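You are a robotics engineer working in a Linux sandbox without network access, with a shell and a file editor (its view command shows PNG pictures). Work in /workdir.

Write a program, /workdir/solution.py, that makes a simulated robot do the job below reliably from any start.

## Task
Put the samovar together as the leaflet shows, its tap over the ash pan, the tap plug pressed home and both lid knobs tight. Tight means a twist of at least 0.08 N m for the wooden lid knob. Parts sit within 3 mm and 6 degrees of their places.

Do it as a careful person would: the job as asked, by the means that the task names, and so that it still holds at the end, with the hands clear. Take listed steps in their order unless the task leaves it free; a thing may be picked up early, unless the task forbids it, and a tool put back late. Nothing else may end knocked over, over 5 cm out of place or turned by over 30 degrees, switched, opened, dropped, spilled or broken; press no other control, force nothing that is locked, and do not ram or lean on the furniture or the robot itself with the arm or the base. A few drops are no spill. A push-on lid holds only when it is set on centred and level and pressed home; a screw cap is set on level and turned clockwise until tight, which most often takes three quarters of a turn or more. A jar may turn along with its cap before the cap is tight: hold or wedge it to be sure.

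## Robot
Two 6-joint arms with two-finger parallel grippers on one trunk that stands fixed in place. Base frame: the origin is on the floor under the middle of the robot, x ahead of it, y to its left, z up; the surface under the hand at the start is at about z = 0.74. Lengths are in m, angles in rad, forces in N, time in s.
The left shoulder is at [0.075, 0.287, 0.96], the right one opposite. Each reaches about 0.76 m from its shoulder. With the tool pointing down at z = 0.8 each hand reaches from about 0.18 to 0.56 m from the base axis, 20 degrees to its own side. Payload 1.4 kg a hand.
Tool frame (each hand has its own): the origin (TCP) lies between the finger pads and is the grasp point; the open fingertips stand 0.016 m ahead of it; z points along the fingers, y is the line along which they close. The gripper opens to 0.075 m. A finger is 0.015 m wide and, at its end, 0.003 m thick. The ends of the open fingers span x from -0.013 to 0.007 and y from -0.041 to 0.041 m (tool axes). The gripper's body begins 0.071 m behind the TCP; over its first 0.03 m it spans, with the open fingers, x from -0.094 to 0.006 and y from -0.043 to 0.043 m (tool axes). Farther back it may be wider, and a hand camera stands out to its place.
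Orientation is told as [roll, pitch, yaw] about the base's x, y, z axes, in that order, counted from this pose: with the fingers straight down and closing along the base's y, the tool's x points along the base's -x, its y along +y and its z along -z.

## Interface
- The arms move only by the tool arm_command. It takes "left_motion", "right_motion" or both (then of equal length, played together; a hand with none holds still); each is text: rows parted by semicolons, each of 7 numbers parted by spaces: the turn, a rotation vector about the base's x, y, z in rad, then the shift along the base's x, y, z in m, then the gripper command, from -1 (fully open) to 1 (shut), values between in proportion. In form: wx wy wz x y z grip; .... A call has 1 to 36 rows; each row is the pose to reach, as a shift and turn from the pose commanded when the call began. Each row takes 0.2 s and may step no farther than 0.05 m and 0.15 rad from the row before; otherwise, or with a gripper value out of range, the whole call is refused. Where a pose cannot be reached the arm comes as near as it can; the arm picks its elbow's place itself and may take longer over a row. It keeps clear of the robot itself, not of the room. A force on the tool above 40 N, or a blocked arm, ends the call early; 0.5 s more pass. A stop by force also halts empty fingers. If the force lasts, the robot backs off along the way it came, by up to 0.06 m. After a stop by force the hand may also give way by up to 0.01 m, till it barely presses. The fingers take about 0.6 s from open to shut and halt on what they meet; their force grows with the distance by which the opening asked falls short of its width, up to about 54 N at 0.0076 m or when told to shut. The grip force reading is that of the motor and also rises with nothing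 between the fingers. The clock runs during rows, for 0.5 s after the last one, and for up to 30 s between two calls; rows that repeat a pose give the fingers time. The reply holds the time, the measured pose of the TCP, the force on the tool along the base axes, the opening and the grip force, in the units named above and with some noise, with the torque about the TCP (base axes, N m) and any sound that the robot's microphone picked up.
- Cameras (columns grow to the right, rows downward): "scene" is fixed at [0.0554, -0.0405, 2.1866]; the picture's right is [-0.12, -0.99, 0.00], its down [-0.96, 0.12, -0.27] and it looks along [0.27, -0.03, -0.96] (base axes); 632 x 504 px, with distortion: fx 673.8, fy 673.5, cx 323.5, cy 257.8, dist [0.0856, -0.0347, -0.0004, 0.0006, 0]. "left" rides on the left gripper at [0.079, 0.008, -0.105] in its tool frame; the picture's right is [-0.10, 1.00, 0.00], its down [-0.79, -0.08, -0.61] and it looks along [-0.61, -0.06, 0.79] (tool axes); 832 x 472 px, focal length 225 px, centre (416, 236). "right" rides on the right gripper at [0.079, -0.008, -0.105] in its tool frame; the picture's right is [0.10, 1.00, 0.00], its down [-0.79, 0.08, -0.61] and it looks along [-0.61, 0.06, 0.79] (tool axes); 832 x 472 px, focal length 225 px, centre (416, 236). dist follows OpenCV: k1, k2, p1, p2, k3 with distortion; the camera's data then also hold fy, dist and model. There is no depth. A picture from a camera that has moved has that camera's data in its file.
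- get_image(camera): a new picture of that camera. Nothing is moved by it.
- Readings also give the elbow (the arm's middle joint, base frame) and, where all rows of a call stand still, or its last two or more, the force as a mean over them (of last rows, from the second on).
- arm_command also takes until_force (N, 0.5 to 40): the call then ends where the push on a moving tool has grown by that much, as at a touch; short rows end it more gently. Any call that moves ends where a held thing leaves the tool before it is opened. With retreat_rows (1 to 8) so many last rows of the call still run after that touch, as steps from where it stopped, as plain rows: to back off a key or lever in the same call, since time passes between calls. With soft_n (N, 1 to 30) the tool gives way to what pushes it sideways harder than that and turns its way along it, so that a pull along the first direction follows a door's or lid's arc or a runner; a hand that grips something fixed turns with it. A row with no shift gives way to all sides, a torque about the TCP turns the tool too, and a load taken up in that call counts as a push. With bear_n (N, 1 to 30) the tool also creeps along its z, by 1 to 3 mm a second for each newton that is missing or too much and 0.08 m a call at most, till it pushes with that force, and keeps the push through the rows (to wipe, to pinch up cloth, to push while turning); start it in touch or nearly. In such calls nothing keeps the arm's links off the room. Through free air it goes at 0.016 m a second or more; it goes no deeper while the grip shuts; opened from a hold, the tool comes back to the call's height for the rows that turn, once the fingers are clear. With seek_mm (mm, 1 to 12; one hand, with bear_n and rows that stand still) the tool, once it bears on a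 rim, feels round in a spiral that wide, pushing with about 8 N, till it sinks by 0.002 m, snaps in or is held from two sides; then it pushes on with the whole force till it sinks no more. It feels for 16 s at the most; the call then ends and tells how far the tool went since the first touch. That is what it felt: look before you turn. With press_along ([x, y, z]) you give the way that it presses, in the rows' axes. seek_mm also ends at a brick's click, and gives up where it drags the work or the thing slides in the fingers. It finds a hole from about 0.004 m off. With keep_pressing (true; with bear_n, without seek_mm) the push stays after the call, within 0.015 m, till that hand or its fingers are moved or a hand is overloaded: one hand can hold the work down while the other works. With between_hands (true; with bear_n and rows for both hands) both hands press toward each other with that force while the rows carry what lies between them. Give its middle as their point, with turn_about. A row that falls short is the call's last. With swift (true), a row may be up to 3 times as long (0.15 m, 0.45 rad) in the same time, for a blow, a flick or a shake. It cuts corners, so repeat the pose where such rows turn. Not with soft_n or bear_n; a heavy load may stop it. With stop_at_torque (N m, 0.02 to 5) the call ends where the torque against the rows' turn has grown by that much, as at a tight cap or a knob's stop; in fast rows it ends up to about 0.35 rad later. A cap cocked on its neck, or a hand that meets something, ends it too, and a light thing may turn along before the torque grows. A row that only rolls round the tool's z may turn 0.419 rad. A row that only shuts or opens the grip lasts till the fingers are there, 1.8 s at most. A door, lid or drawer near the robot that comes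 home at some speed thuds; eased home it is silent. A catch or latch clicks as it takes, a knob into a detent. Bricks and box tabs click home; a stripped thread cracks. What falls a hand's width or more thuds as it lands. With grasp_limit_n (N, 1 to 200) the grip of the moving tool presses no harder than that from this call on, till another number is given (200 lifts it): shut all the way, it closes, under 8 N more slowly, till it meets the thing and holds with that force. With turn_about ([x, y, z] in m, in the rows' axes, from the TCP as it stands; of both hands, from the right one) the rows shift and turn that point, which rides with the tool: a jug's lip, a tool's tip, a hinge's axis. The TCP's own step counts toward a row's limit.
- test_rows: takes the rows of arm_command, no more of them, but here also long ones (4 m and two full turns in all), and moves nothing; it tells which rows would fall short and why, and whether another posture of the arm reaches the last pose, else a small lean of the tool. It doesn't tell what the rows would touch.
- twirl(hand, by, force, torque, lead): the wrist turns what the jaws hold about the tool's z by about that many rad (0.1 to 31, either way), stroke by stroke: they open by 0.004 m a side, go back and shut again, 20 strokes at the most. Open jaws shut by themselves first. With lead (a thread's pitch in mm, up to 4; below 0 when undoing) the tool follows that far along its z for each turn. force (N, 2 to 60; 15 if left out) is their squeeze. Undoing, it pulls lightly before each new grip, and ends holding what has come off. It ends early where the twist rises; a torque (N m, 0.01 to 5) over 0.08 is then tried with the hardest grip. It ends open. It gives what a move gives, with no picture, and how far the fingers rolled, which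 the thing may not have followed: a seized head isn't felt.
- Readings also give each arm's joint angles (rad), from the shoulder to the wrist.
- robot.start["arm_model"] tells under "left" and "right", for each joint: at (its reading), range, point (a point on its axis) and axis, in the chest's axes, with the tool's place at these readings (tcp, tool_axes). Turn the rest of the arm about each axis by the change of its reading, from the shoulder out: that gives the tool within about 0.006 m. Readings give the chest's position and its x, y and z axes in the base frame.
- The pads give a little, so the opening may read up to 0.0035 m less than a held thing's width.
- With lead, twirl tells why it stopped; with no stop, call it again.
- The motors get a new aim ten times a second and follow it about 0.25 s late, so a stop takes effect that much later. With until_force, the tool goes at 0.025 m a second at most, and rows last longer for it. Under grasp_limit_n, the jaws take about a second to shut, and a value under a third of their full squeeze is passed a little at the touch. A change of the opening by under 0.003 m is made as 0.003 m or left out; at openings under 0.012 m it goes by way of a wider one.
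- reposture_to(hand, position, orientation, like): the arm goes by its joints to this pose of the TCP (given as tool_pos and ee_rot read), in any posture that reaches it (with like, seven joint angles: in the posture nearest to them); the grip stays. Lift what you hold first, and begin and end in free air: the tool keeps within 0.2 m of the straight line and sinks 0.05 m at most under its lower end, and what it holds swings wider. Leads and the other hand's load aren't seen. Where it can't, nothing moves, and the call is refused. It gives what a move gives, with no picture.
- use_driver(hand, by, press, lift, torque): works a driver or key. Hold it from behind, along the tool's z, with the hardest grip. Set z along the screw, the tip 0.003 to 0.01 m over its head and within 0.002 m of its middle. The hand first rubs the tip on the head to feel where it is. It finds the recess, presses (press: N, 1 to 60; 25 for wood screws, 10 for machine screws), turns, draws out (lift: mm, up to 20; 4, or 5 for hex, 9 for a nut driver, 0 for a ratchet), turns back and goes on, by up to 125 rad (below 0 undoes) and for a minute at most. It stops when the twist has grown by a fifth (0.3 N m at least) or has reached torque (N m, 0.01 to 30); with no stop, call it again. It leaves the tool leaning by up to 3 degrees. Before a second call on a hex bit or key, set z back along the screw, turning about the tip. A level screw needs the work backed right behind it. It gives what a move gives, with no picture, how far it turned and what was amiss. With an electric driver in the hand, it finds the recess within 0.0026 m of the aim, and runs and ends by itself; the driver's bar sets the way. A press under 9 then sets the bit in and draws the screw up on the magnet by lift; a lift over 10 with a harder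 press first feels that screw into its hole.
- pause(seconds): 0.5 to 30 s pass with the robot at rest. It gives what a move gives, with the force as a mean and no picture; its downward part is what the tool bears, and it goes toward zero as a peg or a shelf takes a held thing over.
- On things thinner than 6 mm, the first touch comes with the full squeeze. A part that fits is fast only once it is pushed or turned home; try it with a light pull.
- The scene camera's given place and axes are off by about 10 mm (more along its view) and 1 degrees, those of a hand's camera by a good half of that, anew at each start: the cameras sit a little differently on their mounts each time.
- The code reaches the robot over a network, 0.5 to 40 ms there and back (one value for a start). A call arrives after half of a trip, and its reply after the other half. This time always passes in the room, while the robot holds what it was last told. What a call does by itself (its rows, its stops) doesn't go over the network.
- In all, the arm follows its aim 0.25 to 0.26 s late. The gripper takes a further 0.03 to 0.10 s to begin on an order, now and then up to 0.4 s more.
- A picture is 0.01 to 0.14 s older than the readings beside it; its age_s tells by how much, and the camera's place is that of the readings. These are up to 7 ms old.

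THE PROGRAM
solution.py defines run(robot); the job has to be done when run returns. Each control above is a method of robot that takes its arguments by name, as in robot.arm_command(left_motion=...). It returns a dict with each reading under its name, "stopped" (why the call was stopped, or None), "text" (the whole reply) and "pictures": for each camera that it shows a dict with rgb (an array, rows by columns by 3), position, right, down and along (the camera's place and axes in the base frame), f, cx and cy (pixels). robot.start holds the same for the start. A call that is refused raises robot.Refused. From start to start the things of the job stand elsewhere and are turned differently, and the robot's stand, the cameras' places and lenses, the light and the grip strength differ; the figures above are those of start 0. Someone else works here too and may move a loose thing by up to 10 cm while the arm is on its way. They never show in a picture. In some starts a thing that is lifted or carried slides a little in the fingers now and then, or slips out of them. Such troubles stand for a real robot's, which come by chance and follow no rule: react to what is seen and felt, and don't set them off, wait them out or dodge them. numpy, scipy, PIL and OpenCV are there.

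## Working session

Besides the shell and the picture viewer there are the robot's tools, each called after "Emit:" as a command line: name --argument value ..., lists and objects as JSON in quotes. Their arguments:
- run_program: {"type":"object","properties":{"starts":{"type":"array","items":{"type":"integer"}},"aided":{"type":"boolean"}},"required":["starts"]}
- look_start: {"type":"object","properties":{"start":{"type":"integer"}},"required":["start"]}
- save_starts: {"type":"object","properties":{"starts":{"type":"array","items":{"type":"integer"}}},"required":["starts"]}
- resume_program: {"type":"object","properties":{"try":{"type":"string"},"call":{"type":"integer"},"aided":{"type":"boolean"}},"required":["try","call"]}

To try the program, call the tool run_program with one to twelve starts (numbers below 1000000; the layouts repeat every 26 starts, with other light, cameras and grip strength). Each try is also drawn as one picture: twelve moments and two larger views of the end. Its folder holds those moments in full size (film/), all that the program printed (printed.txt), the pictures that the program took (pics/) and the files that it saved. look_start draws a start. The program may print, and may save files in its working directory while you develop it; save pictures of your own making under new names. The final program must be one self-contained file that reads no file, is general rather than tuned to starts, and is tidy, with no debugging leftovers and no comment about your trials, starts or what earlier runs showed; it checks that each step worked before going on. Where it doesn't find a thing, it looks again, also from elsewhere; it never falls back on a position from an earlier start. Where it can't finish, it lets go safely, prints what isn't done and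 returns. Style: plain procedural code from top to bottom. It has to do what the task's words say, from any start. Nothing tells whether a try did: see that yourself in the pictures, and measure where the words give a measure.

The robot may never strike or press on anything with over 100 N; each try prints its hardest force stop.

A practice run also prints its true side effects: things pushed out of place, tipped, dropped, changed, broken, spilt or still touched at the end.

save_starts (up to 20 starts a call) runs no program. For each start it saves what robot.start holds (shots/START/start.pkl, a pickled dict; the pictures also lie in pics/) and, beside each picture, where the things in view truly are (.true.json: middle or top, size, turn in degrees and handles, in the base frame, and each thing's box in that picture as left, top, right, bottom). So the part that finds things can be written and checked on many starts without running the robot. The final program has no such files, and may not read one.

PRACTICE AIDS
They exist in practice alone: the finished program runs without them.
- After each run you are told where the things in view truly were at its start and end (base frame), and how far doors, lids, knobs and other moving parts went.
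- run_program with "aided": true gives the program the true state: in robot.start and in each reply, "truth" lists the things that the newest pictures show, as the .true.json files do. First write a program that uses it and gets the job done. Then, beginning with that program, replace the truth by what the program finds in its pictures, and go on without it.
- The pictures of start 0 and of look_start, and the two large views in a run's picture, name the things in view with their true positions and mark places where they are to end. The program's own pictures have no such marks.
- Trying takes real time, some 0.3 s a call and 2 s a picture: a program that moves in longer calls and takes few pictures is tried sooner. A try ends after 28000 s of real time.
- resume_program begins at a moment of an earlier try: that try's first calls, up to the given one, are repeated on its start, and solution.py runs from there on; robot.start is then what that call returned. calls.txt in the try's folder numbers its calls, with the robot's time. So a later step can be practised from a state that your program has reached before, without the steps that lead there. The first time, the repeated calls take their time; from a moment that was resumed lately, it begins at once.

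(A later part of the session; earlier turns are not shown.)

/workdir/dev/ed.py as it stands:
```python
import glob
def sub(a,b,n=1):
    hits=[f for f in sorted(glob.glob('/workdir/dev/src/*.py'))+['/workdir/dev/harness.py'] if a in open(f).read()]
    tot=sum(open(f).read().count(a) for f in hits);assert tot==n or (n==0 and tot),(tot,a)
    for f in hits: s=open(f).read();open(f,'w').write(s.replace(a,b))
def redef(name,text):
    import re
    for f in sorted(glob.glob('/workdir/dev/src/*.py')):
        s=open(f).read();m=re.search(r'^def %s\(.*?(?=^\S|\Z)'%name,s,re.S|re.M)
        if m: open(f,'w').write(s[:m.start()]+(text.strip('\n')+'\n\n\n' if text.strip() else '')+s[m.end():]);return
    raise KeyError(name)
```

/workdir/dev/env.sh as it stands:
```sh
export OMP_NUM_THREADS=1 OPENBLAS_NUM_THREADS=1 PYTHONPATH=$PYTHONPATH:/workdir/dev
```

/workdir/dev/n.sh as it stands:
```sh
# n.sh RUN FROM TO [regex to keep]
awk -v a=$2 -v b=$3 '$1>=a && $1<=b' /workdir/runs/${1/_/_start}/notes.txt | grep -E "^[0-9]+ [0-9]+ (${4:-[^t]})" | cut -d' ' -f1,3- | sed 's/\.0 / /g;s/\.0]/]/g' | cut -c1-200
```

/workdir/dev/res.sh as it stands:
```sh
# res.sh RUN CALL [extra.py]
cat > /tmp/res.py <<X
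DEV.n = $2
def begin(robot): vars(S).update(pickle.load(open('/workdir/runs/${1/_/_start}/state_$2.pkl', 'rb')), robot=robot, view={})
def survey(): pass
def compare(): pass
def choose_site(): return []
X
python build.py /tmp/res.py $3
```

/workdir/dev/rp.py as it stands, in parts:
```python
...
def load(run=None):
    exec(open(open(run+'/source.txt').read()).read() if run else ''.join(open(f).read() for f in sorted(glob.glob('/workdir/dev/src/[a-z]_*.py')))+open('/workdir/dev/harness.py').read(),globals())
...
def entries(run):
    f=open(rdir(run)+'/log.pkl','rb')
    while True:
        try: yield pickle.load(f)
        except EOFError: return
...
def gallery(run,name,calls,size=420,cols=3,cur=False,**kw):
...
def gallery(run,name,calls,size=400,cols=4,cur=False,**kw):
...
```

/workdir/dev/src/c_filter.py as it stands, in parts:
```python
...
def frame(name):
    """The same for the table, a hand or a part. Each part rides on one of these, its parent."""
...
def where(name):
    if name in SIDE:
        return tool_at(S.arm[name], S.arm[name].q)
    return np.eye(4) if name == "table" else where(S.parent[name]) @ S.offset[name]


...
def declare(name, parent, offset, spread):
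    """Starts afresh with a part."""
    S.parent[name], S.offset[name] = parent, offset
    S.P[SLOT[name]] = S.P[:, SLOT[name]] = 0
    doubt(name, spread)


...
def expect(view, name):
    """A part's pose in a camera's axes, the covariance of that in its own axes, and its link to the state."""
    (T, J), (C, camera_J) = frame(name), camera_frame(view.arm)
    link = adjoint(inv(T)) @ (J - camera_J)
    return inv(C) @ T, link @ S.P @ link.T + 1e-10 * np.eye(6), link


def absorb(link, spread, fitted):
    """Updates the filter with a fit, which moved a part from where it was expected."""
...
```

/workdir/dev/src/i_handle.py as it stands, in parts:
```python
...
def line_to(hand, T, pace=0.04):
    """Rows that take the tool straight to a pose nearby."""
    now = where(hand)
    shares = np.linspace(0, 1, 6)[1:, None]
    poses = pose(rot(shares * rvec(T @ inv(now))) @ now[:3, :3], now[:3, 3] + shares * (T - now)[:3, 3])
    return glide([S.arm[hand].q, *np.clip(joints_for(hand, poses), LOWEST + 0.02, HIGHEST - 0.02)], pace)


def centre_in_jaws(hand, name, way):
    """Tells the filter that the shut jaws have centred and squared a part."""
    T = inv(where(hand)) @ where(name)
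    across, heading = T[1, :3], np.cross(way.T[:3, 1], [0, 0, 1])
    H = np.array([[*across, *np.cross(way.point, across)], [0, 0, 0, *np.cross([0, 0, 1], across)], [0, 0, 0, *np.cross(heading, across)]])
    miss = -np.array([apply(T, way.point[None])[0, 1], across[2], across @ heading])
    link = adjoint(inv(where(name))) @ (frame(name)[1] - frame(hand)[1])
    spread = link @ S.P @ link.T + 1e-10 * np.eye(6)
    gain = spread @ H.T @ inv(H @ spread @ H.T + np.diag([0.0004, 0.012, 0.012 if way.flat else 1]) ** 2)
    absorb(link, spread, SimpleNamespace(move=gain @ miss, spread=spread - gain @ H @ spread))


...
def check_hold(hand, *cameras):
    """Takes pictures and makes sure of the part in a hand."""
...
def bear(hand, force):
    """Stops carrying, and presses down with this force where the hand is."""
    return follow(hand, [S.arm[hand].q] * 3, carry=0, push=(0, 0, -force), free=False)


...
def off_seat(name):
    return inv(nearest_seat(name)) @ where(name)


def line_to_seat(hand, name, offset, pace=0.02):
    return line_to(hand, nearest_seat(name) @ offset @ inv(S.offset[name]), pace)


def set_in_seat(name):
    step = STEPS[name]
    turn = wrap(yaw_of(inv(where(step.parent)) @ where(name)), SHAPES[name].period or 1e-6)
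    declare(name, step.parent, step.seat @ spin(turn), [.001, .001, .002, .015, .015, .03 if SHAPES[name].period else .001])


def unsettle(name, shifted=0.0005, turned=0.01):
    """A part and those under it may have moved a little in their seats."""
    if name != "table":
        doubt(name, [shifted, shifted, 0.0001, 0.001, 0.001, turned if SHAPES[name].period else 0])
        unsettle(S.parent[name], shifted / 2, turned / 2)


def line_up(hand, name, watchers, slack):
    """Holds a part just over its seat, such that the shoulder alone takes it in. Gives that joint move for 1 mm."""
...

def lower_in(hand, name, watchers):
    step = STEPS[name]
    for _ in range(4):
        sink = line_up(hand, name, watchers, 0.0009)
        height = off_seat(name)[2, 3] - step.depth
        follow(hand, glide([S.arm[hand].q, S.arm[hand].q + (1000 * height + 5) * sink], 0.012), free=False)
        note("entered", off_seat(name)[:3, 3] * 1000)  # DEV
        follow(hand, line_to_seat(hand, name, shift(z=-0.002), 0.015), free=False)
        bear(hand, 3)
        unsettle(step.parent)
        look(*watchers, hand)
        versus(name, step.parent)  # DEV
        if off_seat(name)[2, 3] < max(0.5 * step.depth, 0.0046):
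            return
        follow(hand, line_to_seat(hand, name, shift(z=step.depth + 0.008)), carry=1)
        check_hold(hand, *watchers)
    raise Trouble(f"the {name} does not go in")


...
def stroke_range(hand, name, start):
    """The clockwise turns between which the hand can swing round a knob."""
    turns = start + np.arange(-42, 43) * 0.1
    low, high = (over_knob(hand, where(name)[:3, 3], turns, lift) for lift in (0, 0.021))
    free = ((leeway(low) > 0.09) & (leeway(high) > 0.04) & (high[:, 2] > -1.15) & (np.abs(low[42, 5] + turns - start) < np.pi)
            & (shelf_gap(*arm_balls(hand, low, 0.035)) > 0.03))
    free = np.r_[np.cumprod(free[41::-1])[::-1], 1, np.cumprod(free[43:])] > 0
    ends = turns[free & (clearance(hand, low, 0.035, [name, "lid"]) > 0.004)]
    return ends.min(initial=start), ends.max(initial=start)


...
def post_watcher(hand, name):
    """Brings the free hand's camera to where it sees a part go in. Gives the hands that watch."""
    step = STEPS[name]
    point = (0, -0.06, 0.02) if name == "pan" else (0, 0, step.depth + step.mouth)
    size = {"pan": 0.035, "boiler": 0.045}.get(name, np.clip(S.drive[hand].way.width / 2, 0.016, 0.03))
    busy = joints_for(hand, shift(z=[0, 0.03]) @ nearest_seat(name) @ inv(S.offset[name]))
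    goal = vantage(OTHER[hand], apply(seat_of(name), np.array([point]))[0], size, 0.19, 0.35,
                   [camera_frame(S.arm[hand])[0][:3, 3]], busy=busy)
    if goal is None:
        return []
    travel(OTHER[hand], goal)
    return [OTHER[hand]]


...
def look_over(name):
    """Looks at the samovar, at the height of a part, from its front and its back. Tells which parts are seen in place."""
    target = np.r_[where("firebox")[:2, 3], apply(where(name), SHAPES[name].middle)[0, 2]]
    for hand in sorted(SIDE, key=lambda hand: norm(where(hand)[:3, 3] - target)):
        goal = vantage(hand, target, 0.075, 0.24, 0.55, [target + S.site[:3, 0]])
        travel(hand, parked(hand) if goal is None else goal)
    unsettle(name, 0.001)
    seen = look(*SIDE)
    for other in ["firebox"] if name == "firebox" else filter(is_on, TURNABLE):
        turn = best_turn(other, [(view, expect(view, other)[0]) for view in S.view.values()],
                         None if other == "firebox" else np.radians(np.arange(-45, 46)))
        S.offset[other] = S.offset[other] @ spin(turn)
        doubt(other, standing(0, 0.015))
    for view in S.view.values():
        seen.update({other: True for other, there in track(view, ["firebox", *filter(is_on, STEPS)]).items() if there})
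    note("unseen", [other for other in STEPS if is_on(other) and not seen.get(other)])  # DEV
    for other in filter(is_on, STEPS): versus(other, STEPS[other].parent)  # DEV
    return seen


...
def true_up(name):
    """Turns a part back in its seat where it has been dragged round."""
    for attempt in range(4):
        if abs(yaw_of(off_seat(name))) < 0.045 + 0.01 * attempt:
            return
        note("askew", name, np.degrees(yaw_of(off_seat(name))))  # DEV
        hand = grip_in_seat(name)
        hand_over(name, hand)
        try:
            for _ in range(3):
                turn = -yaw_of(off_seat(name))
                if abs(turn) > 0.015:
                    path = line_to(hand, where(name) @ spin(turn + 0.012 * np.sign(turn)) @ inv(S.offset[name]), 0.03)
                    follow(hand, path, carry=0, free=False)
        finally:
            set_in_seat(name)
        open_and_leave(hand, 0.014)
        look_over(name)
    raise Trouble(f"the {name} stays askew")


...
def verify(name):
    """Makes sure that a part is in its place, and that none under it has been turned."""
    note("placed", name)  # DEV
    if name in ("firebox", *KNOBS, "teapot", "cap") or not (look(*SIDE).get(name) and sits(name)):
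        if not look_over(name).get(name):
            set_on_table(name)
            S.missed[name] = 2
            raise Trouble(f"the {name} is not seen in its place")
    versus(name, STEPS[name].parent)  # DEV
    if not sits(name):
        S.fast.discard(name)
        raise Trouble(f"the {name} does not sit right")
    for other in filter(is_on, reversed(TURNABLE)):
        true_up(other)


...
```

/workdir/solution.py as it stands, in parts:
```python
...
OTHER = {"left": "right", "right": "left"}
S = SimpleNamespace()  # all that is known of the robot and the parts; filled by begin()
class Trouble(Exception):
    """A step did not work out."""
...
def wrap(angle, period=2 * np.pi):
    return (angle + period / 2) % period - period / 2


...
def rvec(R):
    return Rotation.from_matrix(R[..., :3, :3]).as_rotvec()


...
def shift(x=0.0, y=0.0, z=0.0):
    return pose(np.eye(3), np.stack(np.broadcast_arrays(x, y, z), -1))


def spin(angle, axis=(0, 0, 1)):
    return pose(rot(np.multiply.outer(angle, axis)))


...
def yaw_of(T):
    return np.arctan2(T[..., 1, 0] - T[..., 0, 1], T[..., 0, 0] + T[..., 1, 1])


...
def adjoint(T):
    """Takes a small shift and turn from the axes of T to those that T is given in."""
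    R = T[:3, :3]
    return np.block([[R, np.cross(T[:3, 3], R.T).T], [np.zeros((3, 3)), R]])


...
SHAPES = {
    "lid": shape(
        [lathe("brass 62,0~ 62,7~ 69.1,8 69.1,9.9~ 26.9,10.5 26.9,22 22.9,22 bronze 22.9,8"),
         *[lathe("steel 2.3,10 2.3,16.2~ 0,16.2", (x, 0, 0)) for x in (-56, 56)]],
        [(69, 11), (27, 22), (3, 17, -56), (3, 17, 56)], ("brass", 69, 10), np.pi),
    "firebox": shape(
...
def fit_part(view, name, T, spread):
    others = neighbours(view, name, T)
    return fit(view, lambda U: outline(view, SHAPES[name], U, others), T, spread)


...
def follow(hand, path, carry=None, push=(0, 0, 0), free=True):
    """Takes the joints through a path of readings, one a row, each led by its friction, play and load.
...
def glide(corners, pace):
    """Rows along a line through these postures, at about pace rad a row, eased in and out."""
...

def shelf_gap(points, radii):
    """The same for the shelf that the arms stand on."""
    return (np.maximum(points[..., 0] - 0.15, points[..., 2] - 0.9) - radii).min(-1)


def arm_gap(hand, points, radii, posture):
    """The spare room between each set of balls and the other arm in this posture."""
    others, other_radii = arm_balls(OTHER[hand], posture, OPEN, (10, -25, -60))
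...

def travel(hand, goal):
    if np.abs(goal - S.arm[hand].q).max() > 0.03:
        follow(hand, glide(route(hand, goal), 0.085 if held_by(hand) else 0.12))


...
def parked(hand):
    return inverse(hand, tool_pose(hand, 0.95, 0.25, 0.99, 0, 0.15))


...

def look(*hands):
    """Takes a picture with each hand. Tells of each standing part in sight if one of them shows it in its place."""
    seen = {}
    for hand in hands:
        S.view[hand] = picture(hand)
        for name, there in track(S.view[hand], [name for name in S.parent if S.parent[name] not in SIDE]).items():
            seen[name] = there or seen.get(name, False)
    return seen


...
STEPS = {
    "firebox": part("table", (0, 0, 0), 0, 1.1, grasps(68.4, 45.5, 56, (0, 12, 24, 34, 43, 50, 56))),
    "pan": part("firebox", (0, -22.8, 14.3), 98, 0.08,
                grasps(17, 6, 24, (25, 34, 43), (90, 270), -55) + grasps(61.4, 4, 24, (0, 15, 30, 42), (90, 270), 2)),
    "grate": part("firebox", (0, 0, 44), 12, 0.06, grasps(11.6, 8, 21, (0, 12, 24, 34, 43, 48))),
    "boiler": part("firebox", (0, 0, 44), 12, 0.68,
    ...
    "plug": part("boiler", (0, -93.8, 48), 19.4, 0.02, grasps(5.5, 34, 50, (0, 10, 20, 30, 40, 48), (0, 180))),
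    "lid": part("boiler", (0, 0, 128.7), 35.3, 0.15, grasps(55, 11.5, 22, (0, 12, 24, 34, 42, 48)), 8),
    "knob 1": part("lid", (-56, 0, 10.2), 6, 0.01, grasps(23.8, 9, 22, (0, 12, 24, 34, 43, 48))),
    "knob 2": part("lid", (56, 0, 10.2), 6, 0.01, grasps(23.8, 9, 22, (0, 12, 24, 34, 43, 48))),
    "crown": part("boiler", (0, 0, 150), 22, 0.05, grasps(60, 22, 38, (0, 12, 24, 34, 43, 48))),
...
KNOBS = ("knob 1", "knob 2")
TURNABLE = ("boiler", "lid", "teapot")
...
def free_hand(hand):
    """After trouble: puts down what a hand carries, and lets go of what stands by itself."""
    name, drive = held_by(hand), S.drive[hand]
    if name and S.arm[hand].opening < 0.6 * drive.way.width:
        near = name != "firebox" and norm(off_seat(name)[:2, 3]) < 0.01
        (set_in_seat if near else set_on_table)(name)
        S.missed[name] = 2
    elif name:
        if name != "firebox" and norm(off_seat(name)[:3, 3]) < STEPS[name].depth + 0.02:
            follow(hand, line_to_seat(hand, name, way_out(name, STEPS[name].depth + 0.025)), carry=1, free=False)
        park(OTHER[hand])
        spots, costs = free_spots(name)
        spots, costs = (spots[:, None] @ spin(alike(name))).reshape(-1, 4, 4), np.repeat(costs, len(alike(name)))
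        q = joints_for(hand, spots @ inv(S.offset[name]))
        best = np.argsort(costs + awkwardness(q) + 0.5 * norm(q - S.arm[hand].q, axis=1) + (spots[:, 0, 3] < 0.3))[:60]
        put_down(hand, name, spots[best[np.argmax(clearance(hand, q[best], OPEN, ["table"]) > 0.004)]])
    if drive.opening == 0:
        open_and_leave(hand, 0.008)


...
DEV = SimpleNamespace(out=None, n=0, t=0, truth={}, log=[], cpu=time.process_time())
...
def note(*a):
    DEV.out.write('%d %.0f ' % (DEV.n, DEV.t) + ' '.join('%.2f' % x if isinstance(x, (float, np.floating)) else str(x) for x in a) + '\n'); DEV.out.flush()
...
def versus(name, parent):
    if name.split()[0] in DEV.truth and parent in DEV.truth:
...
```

```bash
cd /workdir/dev; grep -n "TROUBLE\|CHECKPOINT\|REPLY" ../runs/024_start5/notes.txt | cut -c1-220 | head -30; ./n.sh 024_5 335 385 'plan|grip|hold|slide|down|entered|versus|REPLY|TROUBLE|stroke|range|regrip|placed'
```

```text
129:26 45 CHECKPOINT pan
181:45 88 CHECKPOINT knob 1
234:65 112 CHECKPOINT firebox
291:90 155 CHECKPOINT pan
333:103 177 REPLY arm_command stopped in row 4 (left hand): the held thing left the tool; the commanded pose is now the measured one ["left joints allow a turn about the tool's z of: [0.349, -3.84]", 'stopped in row 4 (l
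334:103 177 TROUBLE the left arm stopped: stopped in row 4 (left hand): the held thing left the tool; the commanded pose is now the measured one
479:143 242 CHECKPOINT grate
587:179 297 CHECKPOINT boiler
728:224 362 CHECKPOINT plug
874:265 424 REPLY arm_command None ["right joints allow a turn about the tool's z of: [1.571, -2.618]", 'heard: snap']
903:277 438 CHECKPOINT lid
1038:329 504 CHECKPOINT knob 1
1353:459 807 CHECKPOINT knob 2
1824:553 904 TROUBLE the knob 2 does not go in
1847:565 928 TROUBLE the knob 2 is not where it was put
1863:572 940 TROUBLE the knob 2 is not where it was
1876:578 951 TROUBLE the knob 2 is not where it was
1891:584 962 TROUBLE the knob 2 is not where it was
1905:590 974 TROUBLE the knob 2 is not where it was
340 grip knob 1 22.60 23.80 54.70
343 slide knob 1 0.72 0.72 0.00
343 hold knob 1 22.60 [-0.1 0.3 0.2] [0 0 0.2] tilt 0.02 z 32.73 mass 0.01
345 slide knob 1 0.59 0.59 0.00
345 hold knob 1 22.60 [-0.1 0.4 0.2] [0 0 0.2] tilt 1.02 z 212.82 mass 0.01
349 slide knob 1 0.66 0.67 0.00
349 hold knob 1 22.60 [-0 0.2 0.5] [0.2 0 0.2] tilt 1.10 z 213.14 mass 0.01
352 slide knob 1 0.66 0.68 0.00
352 hold knob 1 22.60 [0 0 0.7] [0.3 0.1 0.2] tilt 0.69 z 199.51 mass 0.01
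355 slide knob 1 0.64 0.64 0.00
355 hold knob 1 22.60 [0.1 -0 0.8] [0.4 0.1 0.2] tilt 0.84 z 193.14 mass 0.01
355 versus knob 1 true [56 -1 19] yaw 79 tilt 0 mine [-56.4 0.2 19.5] [0.6 0.3 -45.4]
356 entered [0.3 0.2 3.1]
360 versus knob 1 true [55 0 14] yaw 79 tilt 0 mine [-56.1 -0.7 13.4] [0.3 0 -45.3]
362 range [-81.1 119.4 148.1]
363 stroke 28.65 0.72 3.33 0.08
369 regrip [-1 -1.5 16.7]
369 versus lid true [-1.6 -2 129] yaw 178 tilt 0 mine [-0.7 -0.7 129] [-0.1 -0.1 -0.6]
370 grip knob 1 22.60 23.80 54.90
372 stroke 257.83 0.80 2.38 0.14
378 regrip [0.3 -0.1 16.8]
378 versus lid true [-0.6 -2 129] yaw 178 tilt 0 mine [-0.2 -1 129.1] [-0.1 -0.2 -1.8]
379 grip knob 1 22.40 23.80 55.30
381 stroke 487.01 -0.30 5.19 0.13
```

```bash
cd /workdir/dev; . env.sh; ./n.sh 024_5 90 143 'plan|grip|hold|down|entered|versus|REPLY|TROUBLE|placed|find'; python - <<'X'
exec(open('rp.py').read())
gallery('024_5','pan',[99,100,101,102,104,105,106,107,108],size=360,cols=4)
X
```

```text
90 plan pan 0.14 left 25.00 True [30.9 10.2] [34 50 -7 47 27 95] [-22 17 46 14 26 66]
99 grip pan 17.30 17.00 54.60
102 hold pan 17.30 [0.2 -0.1 -0.9] [0.6 -0.1 -0.1] tilt 0.77 z 33.94 mass 0.08
103 REPLY arm_command stopped in row 4 (left hand): the held thing left the tool; the commanded pose is now the measured one ["left joints allow a turn about the tool's z of: [0.349, -3.84]", 'stopped
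103 TROUBLE the left arm stopped: stopped in row 4 (left hand): the held thing left the tool; the commanded pose is now the measured one
111 find pan [0.7 0.7] [0.7 0.7] 0.17 1
111 find pan [0.5 0.5] [0.5 0.5] 0.54 2
111 find pan [0.5 0.7] [0.5 0.7] 0.18 1
111 plan pan 2.21 left 43.00 True [30.8 10.2] [42 54 -10 54 43 105] [-12 19 51 8 44 75]
119 grip pan 17.30 17.00 55.10
122 hold pan 17.30 [-0.1 1.8 3.9] [4.6 -0.8 0.1] tilt 4.76 z 36.23 mass 0.08
124 hold pan 17.30 [-0.1 1 1.7] [1.2 -0.4 0.2] tilt 4.57 z 24.29 mass 0.09
128 hold pan 17.30 [-0.2 2 0.9] [0.6 -0.4 0.2] tilt 5.20 z 23.17 mass 0.09
131 hold pan 17.30 [-0.2 2.1 0.8] [0.7 -0.4 0.4] tilt 0.09 z 16.81 mass 0.09
131 versus pan true [0 -127 15] yaw 0 tilt 1 mine [0.1 -127.3 16.5] [0.3 -0 -0]
138 versus pan true [1 -23 14] yaw 0 tilt 1 mine [0.6 -22.9 15.3] [0.3 -0.4 0]
141 placed pan
143 versus pan true [0 -23 14] yaw 0 tilt 0 mine [0.4 -23.4 15.6] [2.2 -0.1 -0.2]
143 plan grate -0.66 left 24.00 True [30.9 7.9] [23 63 -31 33 -1 -6] [-39 15 41 9 5 5]
Trying again, since the left arm stopped: stopped in row 4 (left hand): the held thing left the tool; the commanded pose is now the measured one.
```

View /tmp/a.png

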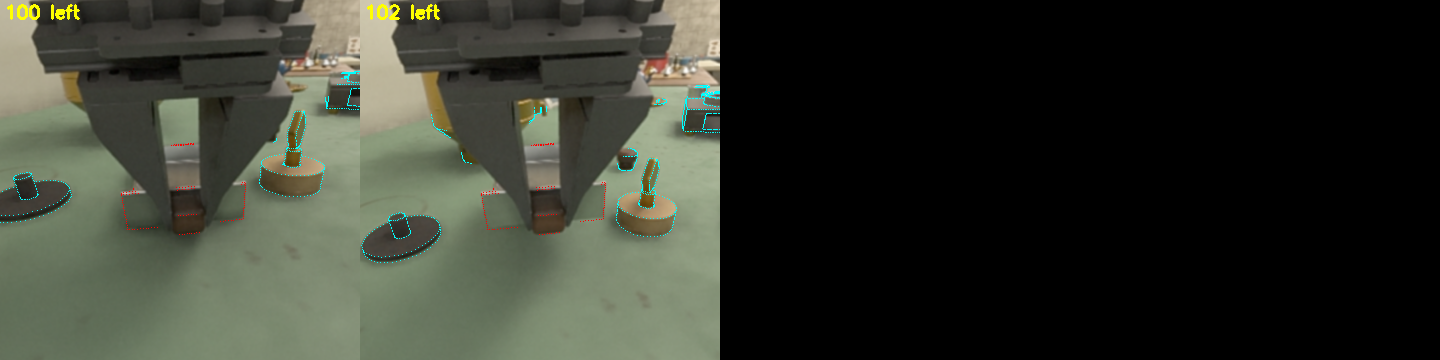

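```bash
cd /workdir/dev; . env.sh; python - <<'X'
exec(open('rp.py').read())
load()
for i,e in enumerate(entries('024_5')):
    if 101<=i<=108:
        k,kw,r=e
        print(i,k,r.get('time'),r.get('left_tool_pos'),r.get('left_gripper_width'),r.get('left_grasp_force'),r['stopped'], [ (t['centre'],t['yaw'],t['tilt']) for t in r.get('truth',[]) if t['name']=='ash pan'] if k=='get_image' else '')
        if i==103: print(r['text'][-400:]); print(kw['left_motion'][:500])
X
sed -n 100,106p ../runs/024_start5/calls.txt | cut -c1-150
```

```text
101 arm_command 174.6 [0.4523, 0.5154, 0.8026] 0.0173 54.6 None 
102 get_image None None None None None [([0.48, 0.46, 0.786], -151.0, 0)]
103 arm_command 177.3 [0.4302, 0.5082, 0.8569] 0.0 42.5 stopped in row 4 (left hand): the held thing left the tool; the commanded pose is now the measured one 
5
right_grasp_force: 0.0
right_joint angles: [-0.955, -0.052, 0.0, 1.827, 1.225, 1.574, 0.003]
right_elbow: [0.063, -0.3048, 1.224]
left joints allow a turn about the tool's z of: [0.349, -3.84]
chest position: [0.0001, -0.0, 0.9599]
chest axes: [[1.0, 0.0, 0.0], [0.0, 1.0, 0.0], [0.0, 0.0, 1.0]]
stopped in row 4 (left hand): the held thing left the tool; the commanded pose is now the measured one
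-0.011524 0.032879 0.024507 -0.019735 0.004468 -0.001414 1.000000; -0.011916 0.033094 0.036585 -0.028569 0.004707 0.015010 1.000000; -0.012448 0.033410 0.051682 -0.040311 0.004185 0.034882 1.000000; 0.000132 -0.004535 0.010819 -0.028824 -0.016217 0.041355 1.000000; -0.000106 -0.004678 -0.034631 -0.028366 -0.039523 0.039628 1.000000; -0.000365 -0.004796 -0.080081 -0.029588 -0.062578 0.037657 1.000000; -0.000643 -0.004888 -0.125531 -0.032458 -0.085252 0.035443 1.000000; -0.000937 -0.004954 -0.1709
104 arm_command 178.4 [0.4302, 0.5085, 0.857] 0.0 42.0 None 
105 arm_command 179.5 [0.4302, 0.5086, 0.857] 0.025 0.1 None 
106 arm_command 181.7 [0.4319, 0.5051, 0.8963] 0.025 0.1 None 
107 arm_command 183.8 [0.4313, 0.5027, 0.9613] 0.025 0.0 None 
108 arm_command 188.8 [0.3265, 0.5081, 0.9625] 0.025 0.1 None 
100 172.5 s get_image
101 174.6 s arm_command
102 174.6 s get_image
103 177.3 s arm_command
104 178.4 s arm_command
105 179.5 s arm_command
106 181.7 s arm_command
```

```bash
cd /workdir/dev; . env.sh; ./n.sh 024_5 459 505 'plan|grip|hold|down|entered|versus|REPLY|TROUBLE|placed|find|vantage|steer'; python - <<'X'
exec(open('rp.py').read())
gallery('024_5','knob 2',list(range(484,497)),size=400,cols=4)
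X
```

```text
459 versus pan true [0 -23 14] yaw 0 tilt 0 mine [0.7 -23.1 16] [2 -0.1 0.1]
459 versus grate true [-1 1 44] yaw 137 tilt 0 mine [-0.5 0.7 44.4] [0.2 0.3 0]
459 versus boiler true [-0.4 -2 44] yaw 3 tilt 0 mine [-0.2 -1.8 44.6] [0.1 0.1 2.4]
459 versus plug true [-0.6 -94.1 48] yaw -1 tilt 0 mine [-0.1 -94 48] [-0.2 -0.1 -0.6]
459 versus lid true [1.4 1 129] yaw -180 tilt 0 mine [1.4 1.6 128] [0 -0.4 1.2]
459 versus knob 1 true [56 -0.9 10] yaw 79 tilt 0 mine [-55.8 0.8 11.2] [0.1 0.4 0]
459 plan knob 2 -1.26 left 0.00 True [25.2 7.5] [20 30 30 28 2 5] [-46 16 4 69 4 -5]
465 steer left [0.2 1 -0.2] [-0.1 -0.1 0.2] 0.38
467 steer left [0.6 0.8 -0.8] [-0.2 -0.2 0.1] 0.85
468 grip knob 2 22.40 23.80 55.20
471 hold knob 2 22.40 [0.2 0.1 -0.3] [-0 -0.1 0.2] tilt 0.31 z 35.34 mass 0.01
473 hold knob 2 22.40 [0.2 0.1 -0.3] [-0 -0.1 0.2] tilt 0.27 z 207.52 mass 0.01
473 vantage right 0.26 22.05 1.07
476 hold knob 2 22.40 [0.1 0 -0.1] [-0 -0.1 0.2] tilt 0.23 z 207.65 mass 0.01
479 hold knob 2 22.40 [-0 0 0] [-0 -0.1 0.2] tilt 0.24 z 198.07 mass 0.01
479 steer left [0.1 -0.3 -4.3] [-0.5 -0.7 -0] 2.08
482 hold knob 2 22.40 [-0.1 -0 0] [0 -0.1 0.2] tilt 1.12 z 193.69 mass 0.01
482 steer left [-0.3 0 0] [0.1 -0.1 -0] 0.39
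482 versus knob 2 true [-55.2 -2.1 19] yaw -107 tilt 1 mine [55.4 0.5 21.2] [1.1 -0.7 120.1]
483 entered [-1.3 0.2 3.8]
487 versus knob 2 true [-56.1 -0.1 13] yaw -107 tilt 0 mine [56.6 -1.2 14.8] [0 -0.2 120]
490 hold knob 2 22.40 [-0.1 -0 0.1] [0 -0.1 0.2] tilt 0.21 z 192.43 mass 0.01
490 steer left [-0.1 -0.8 1.3] [-0.9 -1.1 -0] 1.26
493 hold knob 2 22.40 [-0.1 -0 0.1] [0 -0.2 0.2] tilt 0.70 z 191.75 mass 0.01
493 steer left [0.4 -1.2 2] [-0.3 -0.5 -0] 1.44
496 hold knob 2 22.40 [-0.1 -0 0.1] [0 -0.2 0.2] tilt 0.68 z 189.87 mass 0.01
496 steer left [-0.8 -1.6 3.9] [-0.3 -0.6 -0] 2.37
499 hold knob 2 22.40 [-0.2 -0 0.1] [0 -0.2 0.2] tilt 1.21 z 192.82 mass 0.01
499 steer left [0.2 -0.6 1] [0.1 -0.2 -0] 0.73
499 versus knob 2 true [-56.1 0.9 14] yaw -107 tilt 1 mine [55.9 -0.2 20.3] [1.1 -0.7 120.3]
500 entered [-0.9 -0.3 4.5]
504 versus knob 2 true [-56.1 -0.1 13] yaw -107 tilt 0 mine [56.6 -1 15] [-0.2 -0.1 119.9]
```

View /tmp/a.png

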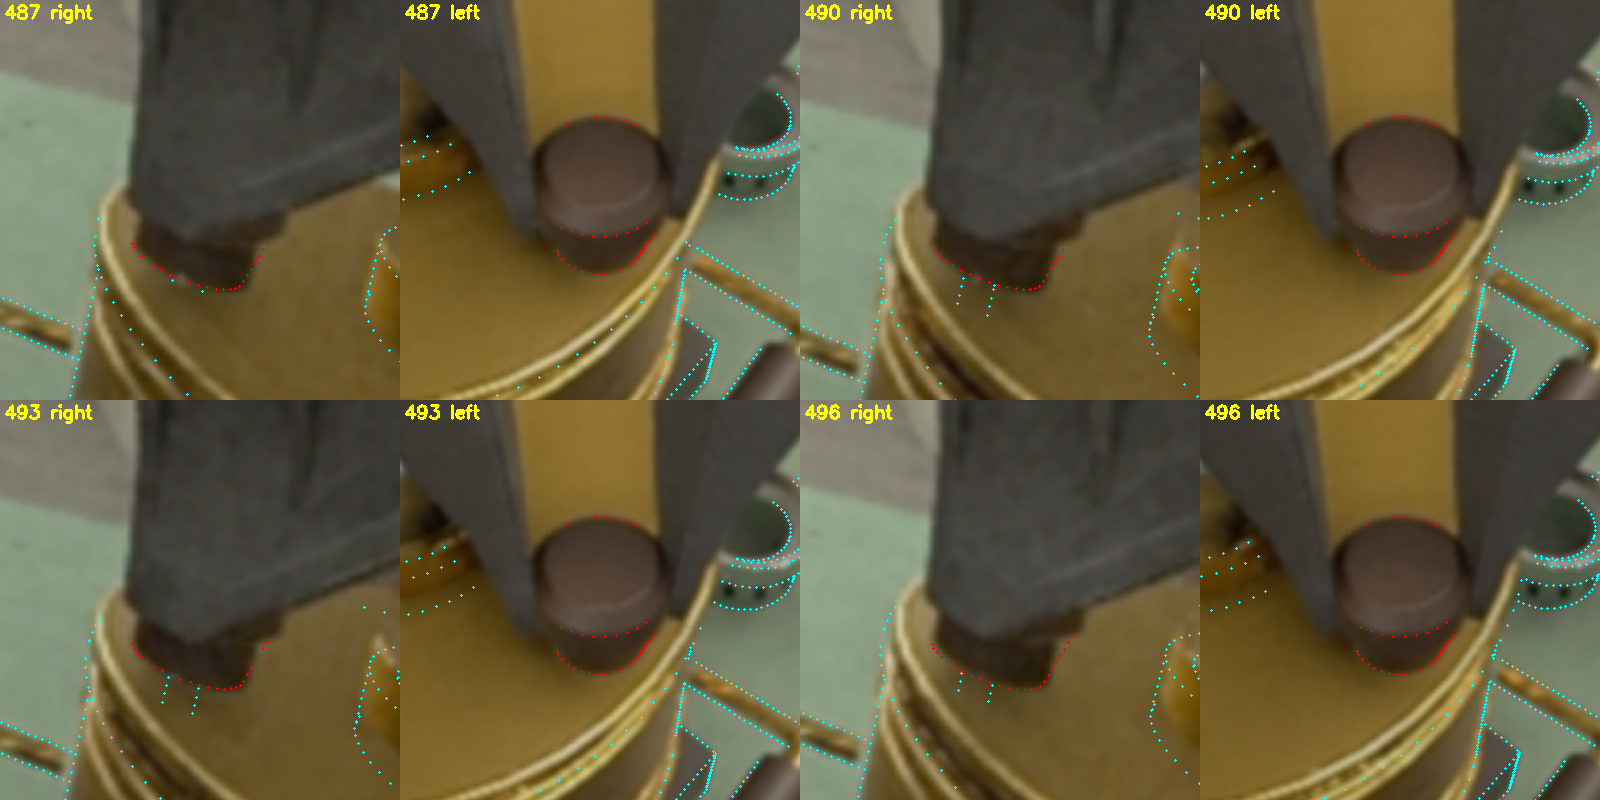

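```bash
cd /workdir/dev; . env.sh; grep -n "TROUBLE\|CHECKPOINT" ../runs/024_start14/notes.txt | cut -c1-150 | head -12; python - <<'X'
exec(open('rp.py').read())
load()
import re
for run in ('024_14','023_14','023_5','022_14','022_5'):
  n=0
  for i,e in enumerate(entries(run)):
    if i==0: continue
    k,kw,r=e
    if isinstance(r,dict) and 'would meet' in r['text'] and n<2:
        n+=1;h='left' if 'left_motion' in kw else 'right'
        print(run,i,k,h,r.get(h+'_tool_pos'),r.get(h+'_ee_rot'),r.get(h+'_joint angles'),[l for l in r['text'].split('\n') if 'would meet' in l][0][:330])
X
sed -n '/^def fit_part/,/^def track/p' src/d_vision.py; sed -n '/^def track/,$p' src/d_vision.py;  sed -n '/^def best_turn/,/^def find_edge/p' src/e_find.py
```

```text
131:26 46 CHECKPOINT cap
216:46 92 CHECKPOINT firebox
282:73 138 CHECKPOINT pan
438:107 192 CHECKPOINT grate
572:141 237 CHECKPOINT boiler
661:183 295 CHECKPOINT plug
708:197 324 TROUBLE the right arm stopped: out of reach
723:200 327 TROUBLE the right arm stopped: out of reach
737:202 328 TROUBLE the right arm stopped: out of reach
751:204 330 TROUBLE the right arm stopped: out of reach
765:206 332 TROUBLE the right arm stopped: out of reach
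779:208 333 TROUBLE the right arm stopped: out of reach
024_14 197 arm_command right [0.2632, -0.2642, 0.9898] [-0.124, -0.86, 0.044] [0.457, -0.862, 0.0, 2.466, 0.759, 1.998, 0.293] right hand out of reach, approached as far as the arm can: row 17 (row 17: the arm would meet the robot's body; short by 0.005 m and 0.017 rad)
024_14 200 arm_command right [0.2648, -0.2641, 0.9911] [-0.122, -0.867, 0.037] [0.457, -0.862, 0.0, 2.466, 0.752, 2.005, 0.295] right hand out of reach, approached as far as the arm can: row 1 (row 1: the arm would meet the robot's body; short by 0.006 m and 0.052 rad)
022_5 71 test_rows left None None None left hand would fall short: row 1 (row 1: the arm would meet the other arm; short by 0.038 m and 0.14 rad; no clear posture reaches the last pose from here; it does with the tool turned by [0.192, -0.192, 0.0] rad about the base axes)
022_5 79 test_rows right None None None right hand would fall short: row 1 (row 1: the arm would meet the other arm; short by 0.023 m and 0.07 rad; no clear posture reaches the last pose from here; it does with the tool turned by [-0.227, 0.14, 0.0] rad about the base axes)
def fit_part(view, name, T, spread):
    others = neighbours(view, name, T)
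    return fit(view, lambda U: outline(view, SHAPES[name], U, others), T, spread)


def likeness(view, uv, tones):
    """How well the colours at these pixels go with these tones, from 0 to 1."""
    miss = (np.log(sample(view.fine, uv) * view.gain + 30) @ OPPONENT - TINT[tones]) / TINT_SPREAD[tones]
    return 1 / (1 + (np.einsum("...i,...i", miss, miss) / 7) ** 3)


def colour_match(view, name, T):
    """How well the colours go with a part at T, and the share of it that shows."""
    form = SHAPES[name]
    corners = project(apply(T, form.points))
    uv = corners.min(0) + np.ptp(corners, axis=0) * np.mgrid[-.1:1.1:24j, -.1:1.1:24j].reshape(2, -1).T
    depth, tones = cast([(form, T)], rays(uv))
    shown = (depth < cast(neighbours(view, name, T), rays(uv))[0]) & in_sight(view, uv)
    return likeness(view, uv, tones) @ shown / max(shown.sum(), 1), shown.sum() / max((depth < 9).sum(), 1)


def clear_of_hands(hand, opening, others=()):
    """The pixels of a hand's camera that neither its own gripper nor other convex pieces cover."""
    clear = np.full((472, 832), 255, np.uint8)
    for piece in [*(apply(inv(S.mount[hand]), p) for p in hand_pieces(opening)), *others]:
        if (piece[:, 2] > 0.01).any():
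            corners = project(np.c_[piece[:, :2], np.maximum(piece[:, 2], 0.01)])
            cv2.fillConvexPoly(clear, cv2.convexHull(np.int32(corners.round())), 0)
    return cv2.erode(clear, np.ones((7, 7)), borderValue=0)


def make_view(hand, rgb):
    """A picture together with the arm's readings and with the gains that make the table its usual green."""
    fine = cv2.GaussianBlur(np.float32(rgb), (0, 0), 0.7)
    view = SimpleNamespace(arm=S.arm[hand], fine=fine, soft=cv2.GaussianBlur(fine, (0, 0), 3))
    if hand not in S.mount:
        S.mount[hand] = find_mount(view)
    from_world = inv(camera_frame(view.arm)[0])
    other = [apply(from_world @ where(OTHER[hand]), p) for p in hand_pieces(S.arm[OTHER[hand]].opening)]
    shelf = apply(from_world, np.mgrid[-.1:.14:13j, -.5:.5:51j, .7:.888:2j].reshape(3, -1).T)
    view.clear = clear_of_hands(hand, view.arm.opening, [*other, shelf[shelf[:, 2] > 0.01]])
    uv = project(apply(from_world, np.mgrid[.28:.62:30j, -.45:.5:80j, TABLE:TABLE:1j].reshape(3, -1).T))
    colours = sample(fine, uv[in_sight(view, uv)])
    if hand in S.gain:
        colours = colours[np.abs(np.log(colours * S.gain[hand] + 30) @ OPPONENT - TINT[0])[:, 1:].max(1) < 0.12]
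    if len(colours) > 50:
        S.gain[hand] = np.float32([115, 145, 120]) / np.median(colours, 0)
    view.gain = S.gain.get(hand, 1)
    return view


def find_mount(view):
    """The camera's pose on its hand, from the outline of the fingers."""
    side = SIDE[view.arm.hand]
    lines = [(np.array(line) / 1000 + [0, s * view.arm.opening / 2, 0])[::side] * [1, side, 1]
             for s, line in FINGER_OUTLINES.items()]
    edges = np.array([[*(a + s * (b - a)), *unit(b - a) / 1000]
                      for line in lines for a, b in zip(line, line[1:]) for s in stations(norm(b - a))])
    step, weight = np.tile([1, 0, 0], (len(edges), 1)), np.full(len(edges), 2)
    T = inv(shift(.079, .0075 * side, -.1045) @ spin(np.pi / 2 + .0975 * side) @ spin(-.659, (1, 0, 0)))
    moves = np.pad(np.mgrid[-8:9, -6:7, -8:9].reshape(3, -1).T, ((0, 0), (0, 3)))
    for pitch in 0.002, 0.0007:
        T = T @ twist(best_move(view, edges, step, weight, T, moves * pitch, 0))
    for _ in range(3):
        T = fit(view, lambda _: (edges, step, weight), T, np.diag([.002] * 3 + [.008] * 3) ** 2).T
    return inv(T)


def track(view, names):
def track(view, names):
    """Fits known parts in a picture, the surest first, and updates the filter. Tells of each in sight if it is there."""
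    eye = camera_frame(view.arm)[0][:3, 3]
    seen = {}
    for name in sorted(names, key=lambda n: norm(where(n)[:3, 3] - eye) / min(SHAPES[n].radius, 0.05)):
        T, spread, link = expect(view, name)
        least_share, least_score = (0.03, 0.38) if name in [S.focus, *S.done] else (0.25, 0.46)
        if norm(T[:3, 3]) > 0.7 or colour_match(view, name, T)[1] < least_share:
            continue
        fitted = fit_part(view, name, T, spread)
        if fitted:
            colour, share = colour_match(view, name, fitted.T)
            seen[name] = fitted.score > least_score and colour > 0.45 and fitted.surprise < 4.5
            note("track", name, seen[name], fitted.score, colour, share, fitted.size, fitted.surprise, fitted.move * 1000)  # DEV
            if seen[name]:
                absorb(link, spread, fitted)
                S.missed[name] = 0
            elif share > 0.4 and fitted.size > 60 and fitted.score * colour < 0.2:
                S.missed[name] += 1
    return seen


def best_turn(name, fits, turns=None):
    """The turn about its own axis with which a part, and any knobs on it, go best with these pictures and poses."""
    period = SHAPES[name].period
    if turns is None:
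        turns = np.arange(0, period, np.pi / 2 if name == "firebox" else period / 72)
    marks = {name: np.eye(4), **{knob: S.offset[knob] for knob in KNOBS if S.parent.get(knob) == name}}
    evidence = np.zeros(len(turns))
    for (view, T), (mark, offset) in product(fits, marks.items()):
        others = neighbours(view, mark, T @ offset)
        for i, U in enumerate(T @ spin(turns) @ offset):
            edges, step, weight = outline(view, SHAPES[mark], U, others)
            uv, normal, _ = edge_pixels(edges, U)
            evidence[i] += (edge_offsets(view, uv, normal, step, 1.0)[1] - np.where(step.any(1), 0.25, 0.1)) @ weight
    note("turn", name, np.degrees(turns[evidence.argmax()]), evidence.max() - evidence[np.abs(turns).argmin()], np.sort(evidence[(evidence >= np.roll(evidence, 1)) & (evidence >= np.roll(evidence, -1))] - evidence.max())[::-1][1:4])  # DEV
    return wrap(turns[(evidence - np.abs(wrap(turns, period))).argmax()], period)


def examine(views, name, T, spread):
    """Fits a part near T in the pictures that show that place best. Gives a score, the pose and the fits."""
    cameras = [camera_frame(view.arm)[0] for view in views]
    worth = np.array([colour_match(view, name, inv(C) @ T)[1] ** 2 / max(norm((C - T)[:3, 3]), 0.25)
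                      for view, C in zip(views, cameras)])
    scores, fits = [], []
    for i in np.argsort(-worth)[:5]:
        if worth[i] > max(0.8, 0.5 * worth.max()):
            declare(name, "table", T, spread)
            fitted = fit_part(views[i], name, *expect(views[i], name)[:2])
            del S.parent[name]
            if fitted:
                scores.append(fitted.score * colour_match(views[i], name, fitted.T)[0])
                fits.append((views[i], fitted.T))
                if scores[-1] == max(scores):
                    found = cameras[i] @ fitted.T
                    T = shift(*found[:2, 3], T[2, 3]) @ spin(yaw_of(found @ inv(T))) @ pose(T[:3, :3])
    return np.mean(scores or 0), T, fits


def find(views, name, least=0.25):
    """Searches pictures for a part that stands on the table, and declares it if it is there."""
    form = SHAPES[name]
    known = dict(S.parent), dict(S.offset)
    S.parent = {other: parent for other, parent in S.parent.items() if not rides_on(other, name)}
    places = [xy for xy in blobs(views, *form.blob)
              if all(gap_to(other, np.array([[*xy, TABLE + 0.003]]))[0] > 0.005 for other in S.parent)]
    found = []
    for xy in places[:3]:
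        cornered = name in ("firebox", "pan")
        score, T, fits = examine(views, name, shift(*xy, TABLE), standing(0.004 + form.radius / 12, 0.001))
        if cornered and fits:
            turns = np.arange(0, np.pi / 2 if name == "firebox" else 2 * np.pi, np.pi / 12)
            tries = [examine([fits[0][0]], name, U, standing(0.008, 0.1))
                     for U in shift(*xy, TABLE) @ spin(turns) @ shift(y=-form.bulk[0, 3])]
            tries.sort(key=lambda t: -t[0])
            score, T, fits = max((examine(views, name, t[1], standing(0.004, 0.05)) for t in tries[:3]), key=lambda t: t[0])
        if form.period and name != "pan" and score > least / 2:
            score, T, fits = examine(views, name, T @ spin(best_turn(name, fits)), standing(0.004, 0.05))
        note("find", name, xy, T[:2, 3], score, len(fits))  # DEV
        found.append((score, T, fits))
    score, T, fits = max(found, key=lambda f: f[0], default=(0, None, None))
    S.parent, S.offset = known
    if score > least:
        S.missed[name] = 0
        declare(name, "table", T, standing(0.004, 0.05 if form.period else 0.001))
        if name == "block" and S.parent.get("plug", "block") == "block":
            turn = best_turn("plug", [(view, U @ shift(z=0.004)) for view, U in fits])
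            declare("plug", "block", shift(z=0.004) @ spin(turn), [.0004, .0004, .0003, .015, .015, .2])
            S.missed["plug"] = 0
    return score > least
```

```bash
cd /workdir/dev; . env.sh; cat > e1.py <<'X'
from ed import *
sub('''    link = adjoint(inv(where(name))) @ (frame(name)[1] - frame(hand)[1])
    spread = link @ S.P @ link.T + 1e-10 * np.eye(6)
    gain = spread @ H.T @ inv(H @ spread @ H.T + np.diag([0.0004, 0.012, 0.012 if way.flat else 1]) ** 2)
    absorb(link, spread, SimpleNamespace(move=gain @ miss, spread=spread - gain @ H @ spread))
''','''    constrain(name, hand, H, miss, [0.0004, 0.012, 0.012 if way.flat else 1])
''')
open('src/c_filter.py','a').write('''
def constrain(name, other, H, miss, noise):
    """Updates the filter with the knowledge that H times a part's move against another thing equals miss."""
    link = adjoint(inv(where(name))) @ (frame(name)[1] - frame(other)[1])
    spread = link @ S.P @ link.T + 1e-10 * np.eye(6)
    gain = spread @ H.T @ inv(H @ spread @ H.T + np.diag(noise) ** 2)
    absorb(link, spread, SimpleNamespace(move=gain @ miss, spread=spread - gain @ H @ spread))

''')
redef('set_in_seat','''
def set_in_seat(name):
    step, play = STEPS[name], 0.0001 if name in KNOBS else 0.001
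    turn = wrap(yaw_of(inv(where(step.parent)) @ where(name)), SHAPES[name].period or 1e-6)
    declare(name, step.parent, step.seat @ spin(turn), [play, play, .002, .015, .015, .03 if SHAPES[name].period else .001])


def settle(name):
    """Tells the filter that a part sits level at the height of its seat."""
    T = off_seat(name)
    constrain(name, S.parent[name], np.eye(6)[2:5], -np.r_[T[2, 3], rvec(T)[:2]], [0.0001, 0.002, 0.002])
''')
sub('''    for other in filter(is_on, reversed(TURNABLE)):
        true_up(other)
''','''    settle(name)
    for other in filter(is_on, reversed(TURNABLE)):
        true_up(other)
''')
sub('''        finally:
            set_in_seat(name)
''','''        finally:
            set_in_seat(name)
            settle(name)
''')
sub('(0, 0, 128.7), 35.3','(0, 0, 129), 35')
sub('(-56, 0, 10.2), 6,','(-56, 0, 10), 6.2,')
sub('(56, 0, 10.2), 6,','(56, 0, 10), 6.2,')
sub('(0, -22.8, 14.3), 98','(0, -22.8, 14.3), 98')
redef('shelf_gap','''
def shelf_gap(points, radii):
    """The same for the arms' bases and the shelf that they stand on."""
    x, y, z = np.moveaxis(points, -1, 0)
    bases = norm([x - 0.07, np.abs(y) - 0.3, np.maximum(z - 0.98, 0)], axis=0) - 0.055
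    return (np.minimum(np.maximum(x - 0.15, z - 0.9), bases) - radii).min(-1)
''')
sub('''def look(*hands):''','''def take_post(hand, goal):
    """Brings a camera to a vantage, or as near to it as the arm gets. Without one, the arm parks."""
    try:
        travel(hand, parked(hand) if goal is None else goal)
    except Trouble as trouble:
        print(f"Looking from where the camera is, since {trouble}.")


def look(*hands):''')
sub('''        travel(hand, parked(hand) if goal is None else goal)
    unsettle''','''        take_post(hand, goal)
    unsettle''')
sub('''    if goal is None:
        return []
    travel(OTHER[hand], goal)
    return [OTHER[hand]]
''','''    take_post(OTHER[hand], goal)
    return [] if goal is None else [OTHER[hand]]
''')
sub('''            travel(hand, goal)
            if look(hand).get(name):''','''            take_post(hand, goal)
            if look(hand).get(name):''')
redef('lower_in','''
def lifts_lid(hand, watchers, hung):
    """Tells whether the lid still has the pose hung against the hand, rather than sitting on the boiler."""
    lead, offset = 0, S.offset["lid"]
    for view in map(picture, (*watchers, hand)):
        for sign, S.offset["lid"] in (1, inv(where("boiler")) @ where(hand) @ hung), (-1, offset):
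            fitted = fit_part(view, "lid", *expect(view, "lid")[:2])
            lead += sign * fitted.score * (1 - 0.005 * fitted.surprise ** 2) if fitted else 0
            note("pull", view.arm.hand, sign, fitted and (round(fitted.score, 2), round(fitted.surprise, 1)), (S.offset["lid"] - offset)[:3, 3] * 1000)  # DEV
    return lead > 0


def lower_in(hand, name, watchers):
    step = STEPS[name]
    for _ in range(4):
        sink = line_up(hand, name, watchers, 0.0009)
        height = off_seat(name)[2, 3] - step.depth
        follow(hand, glide([S.arm[hand].q, S.arm[hand].q + (1000 * height + 5) * sink], 0.012), free=False)
        note("entered", off_seat(name)[:3, 3] * 1000)  # DEV
        follow(hand, line_to_seat(hand, name, shift(z=-0.002), 0.015), free=False)
        bear(hand, 3)
        unsettle(step.parent)
        look(*watchers, hand)
        versus(name, step.parent)  # DEV
        if off_seat(name)[2, 3] < max(0.5 * step.depth, 0.0042):
            return
        down, hung = where(hand), inv(where(hand)) @ where(step.parent)
        follow(hand, line_to_seat(hand, name, shift(z=step.depth + (0.015 if name in KNOBS else 0.008))), carry=1, free=False)
        if name in KNOBS and lifts_lid(hand, watchers, hung):  # so the thread has caught
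            follow(hand, line_to(hand, shift(z=-0.003) @ down, 0.012), free=False)
            bear(hand, 3)
            unsettle("lid", 0.001, 0.03)
            return
        check_hold(hand, *watchers)
    raise Trouble(f"the {name} does not go in")
''')
sub('''    if name and S.arm[hand].opening < 0.6 * drive.way.width:''','''    if name in KNOBS and "lid" in S.done and norm(off_seat(name)[:3, 3]) < 0.005:
        set_in_seat(name)
    elif name and S.arm[hand].opening < 0.6 * drive.way.width:''')
X
python e1.py; cat > /tmp/x.py <<'X'
_b=begin
def begin(robot):
    _b(robot)
    for n in S.done[1:]: settle(n)
    set_in_seat('knob 1'); settle('knob 1')
_src=None
X
sed 's/max(0.5 \* step.depth, 0.0042)/max(0.5 * step.depth * (name not in KNOBS), 0.0002)/' src/i_handle.py | sed -n '/^def lower_in/,/^def slide_in/p' | head -n -1 >> /tmp/x.py; ./res.sh 024_5 459 /tmp/x.py; python -m pyflakes ../solution.py | head
```

```text
2026 lines
python3.13: No module named pyflakes
```

Emit:
resume_program --try "024_start5" --call 459 --aided true

```text
start 5: the program ran to its end; ended at 1342 s after 297 calls; force stops 0; side effects: none; picture: runs/025_start5/film.png
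truly, at the start (base frame, m): samovar firebox middle [0.513, 0.044, 0.768], turned 4.0 degrees; ash pan middle [0.387, 0.243, 0.752], turned 141.0 degrees; fire grate middle [0.579, 0.508, 0.75], turned 32.0 degrees; brass boiler middle [0.625, 0.283, 0.826], turned -20.0 degrees; boiler lid middle [0.487, -0.173, 0.751], turned -27.0 degrees; teapot crown middle [0.318, -0.079, 0.759], turned 167.0 degrees; enamel teapot middle [0.541, -0.392, 0.778], turned 162.0 degrees; tea strainer middle [0.345, -0.286, 0.756], turned 180.0 degrees; enamel teapot lid middle [0.303, -0.204, 0.754], turned 145.0 degrees; tap plug middle [0.407, 0.417, 0.769], turned -101.0 degrees; wooden lid knob middle [0.333, 0.394, 0.751], turned -47.0 degrees; wooden lid knob middle [0.283, 0.317, 0.751], turned -56.0 degrees; key block middle [0.407, 0.417, 0.748], turned -101.0 degrees
truly, at the end (base frame, m): samovar firebox middle [0.32, 0.081, 0.768], turned -180.0 degrees; ash pan middle [0.32, 0.104, 0.766], turned -180.0 degrees; brass boiler middle [0.319, 0.105, 0.87], turned 180.0 degrees; boiler lid middle [0.32, 0.077, 0.924], turned 0.0 degrees; teapot crown middle [0.319, 0.077, 0.954], turned -179.0 degrees; enamel teapot middle [0.32, 0.077, 1.001], turned 178.0 degrees; tea strainer middle [0.32, 0.076, 1.026], turned -163.0 degrees; enamel teapot lid middle [0.32, 0.076, 1.05], turned 173.0 degrees; tap plug middle [0.32, 0.173, 0.857], turned 179.0 degrees; wooden lid knob middle [0.264, 0.077, 0.934], turned -106.0 degrees; wooden lid knob middle [0.376, 0.077, 0.934], turned 79.0 degrees; key block middle [0.409, 0.417, 0.748], turned -101.0 degrees
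done 12 off: strainer [-0.7 1.0 2.0] -0deg tilt0
calls 756 time 1341.8 cpu 50
```

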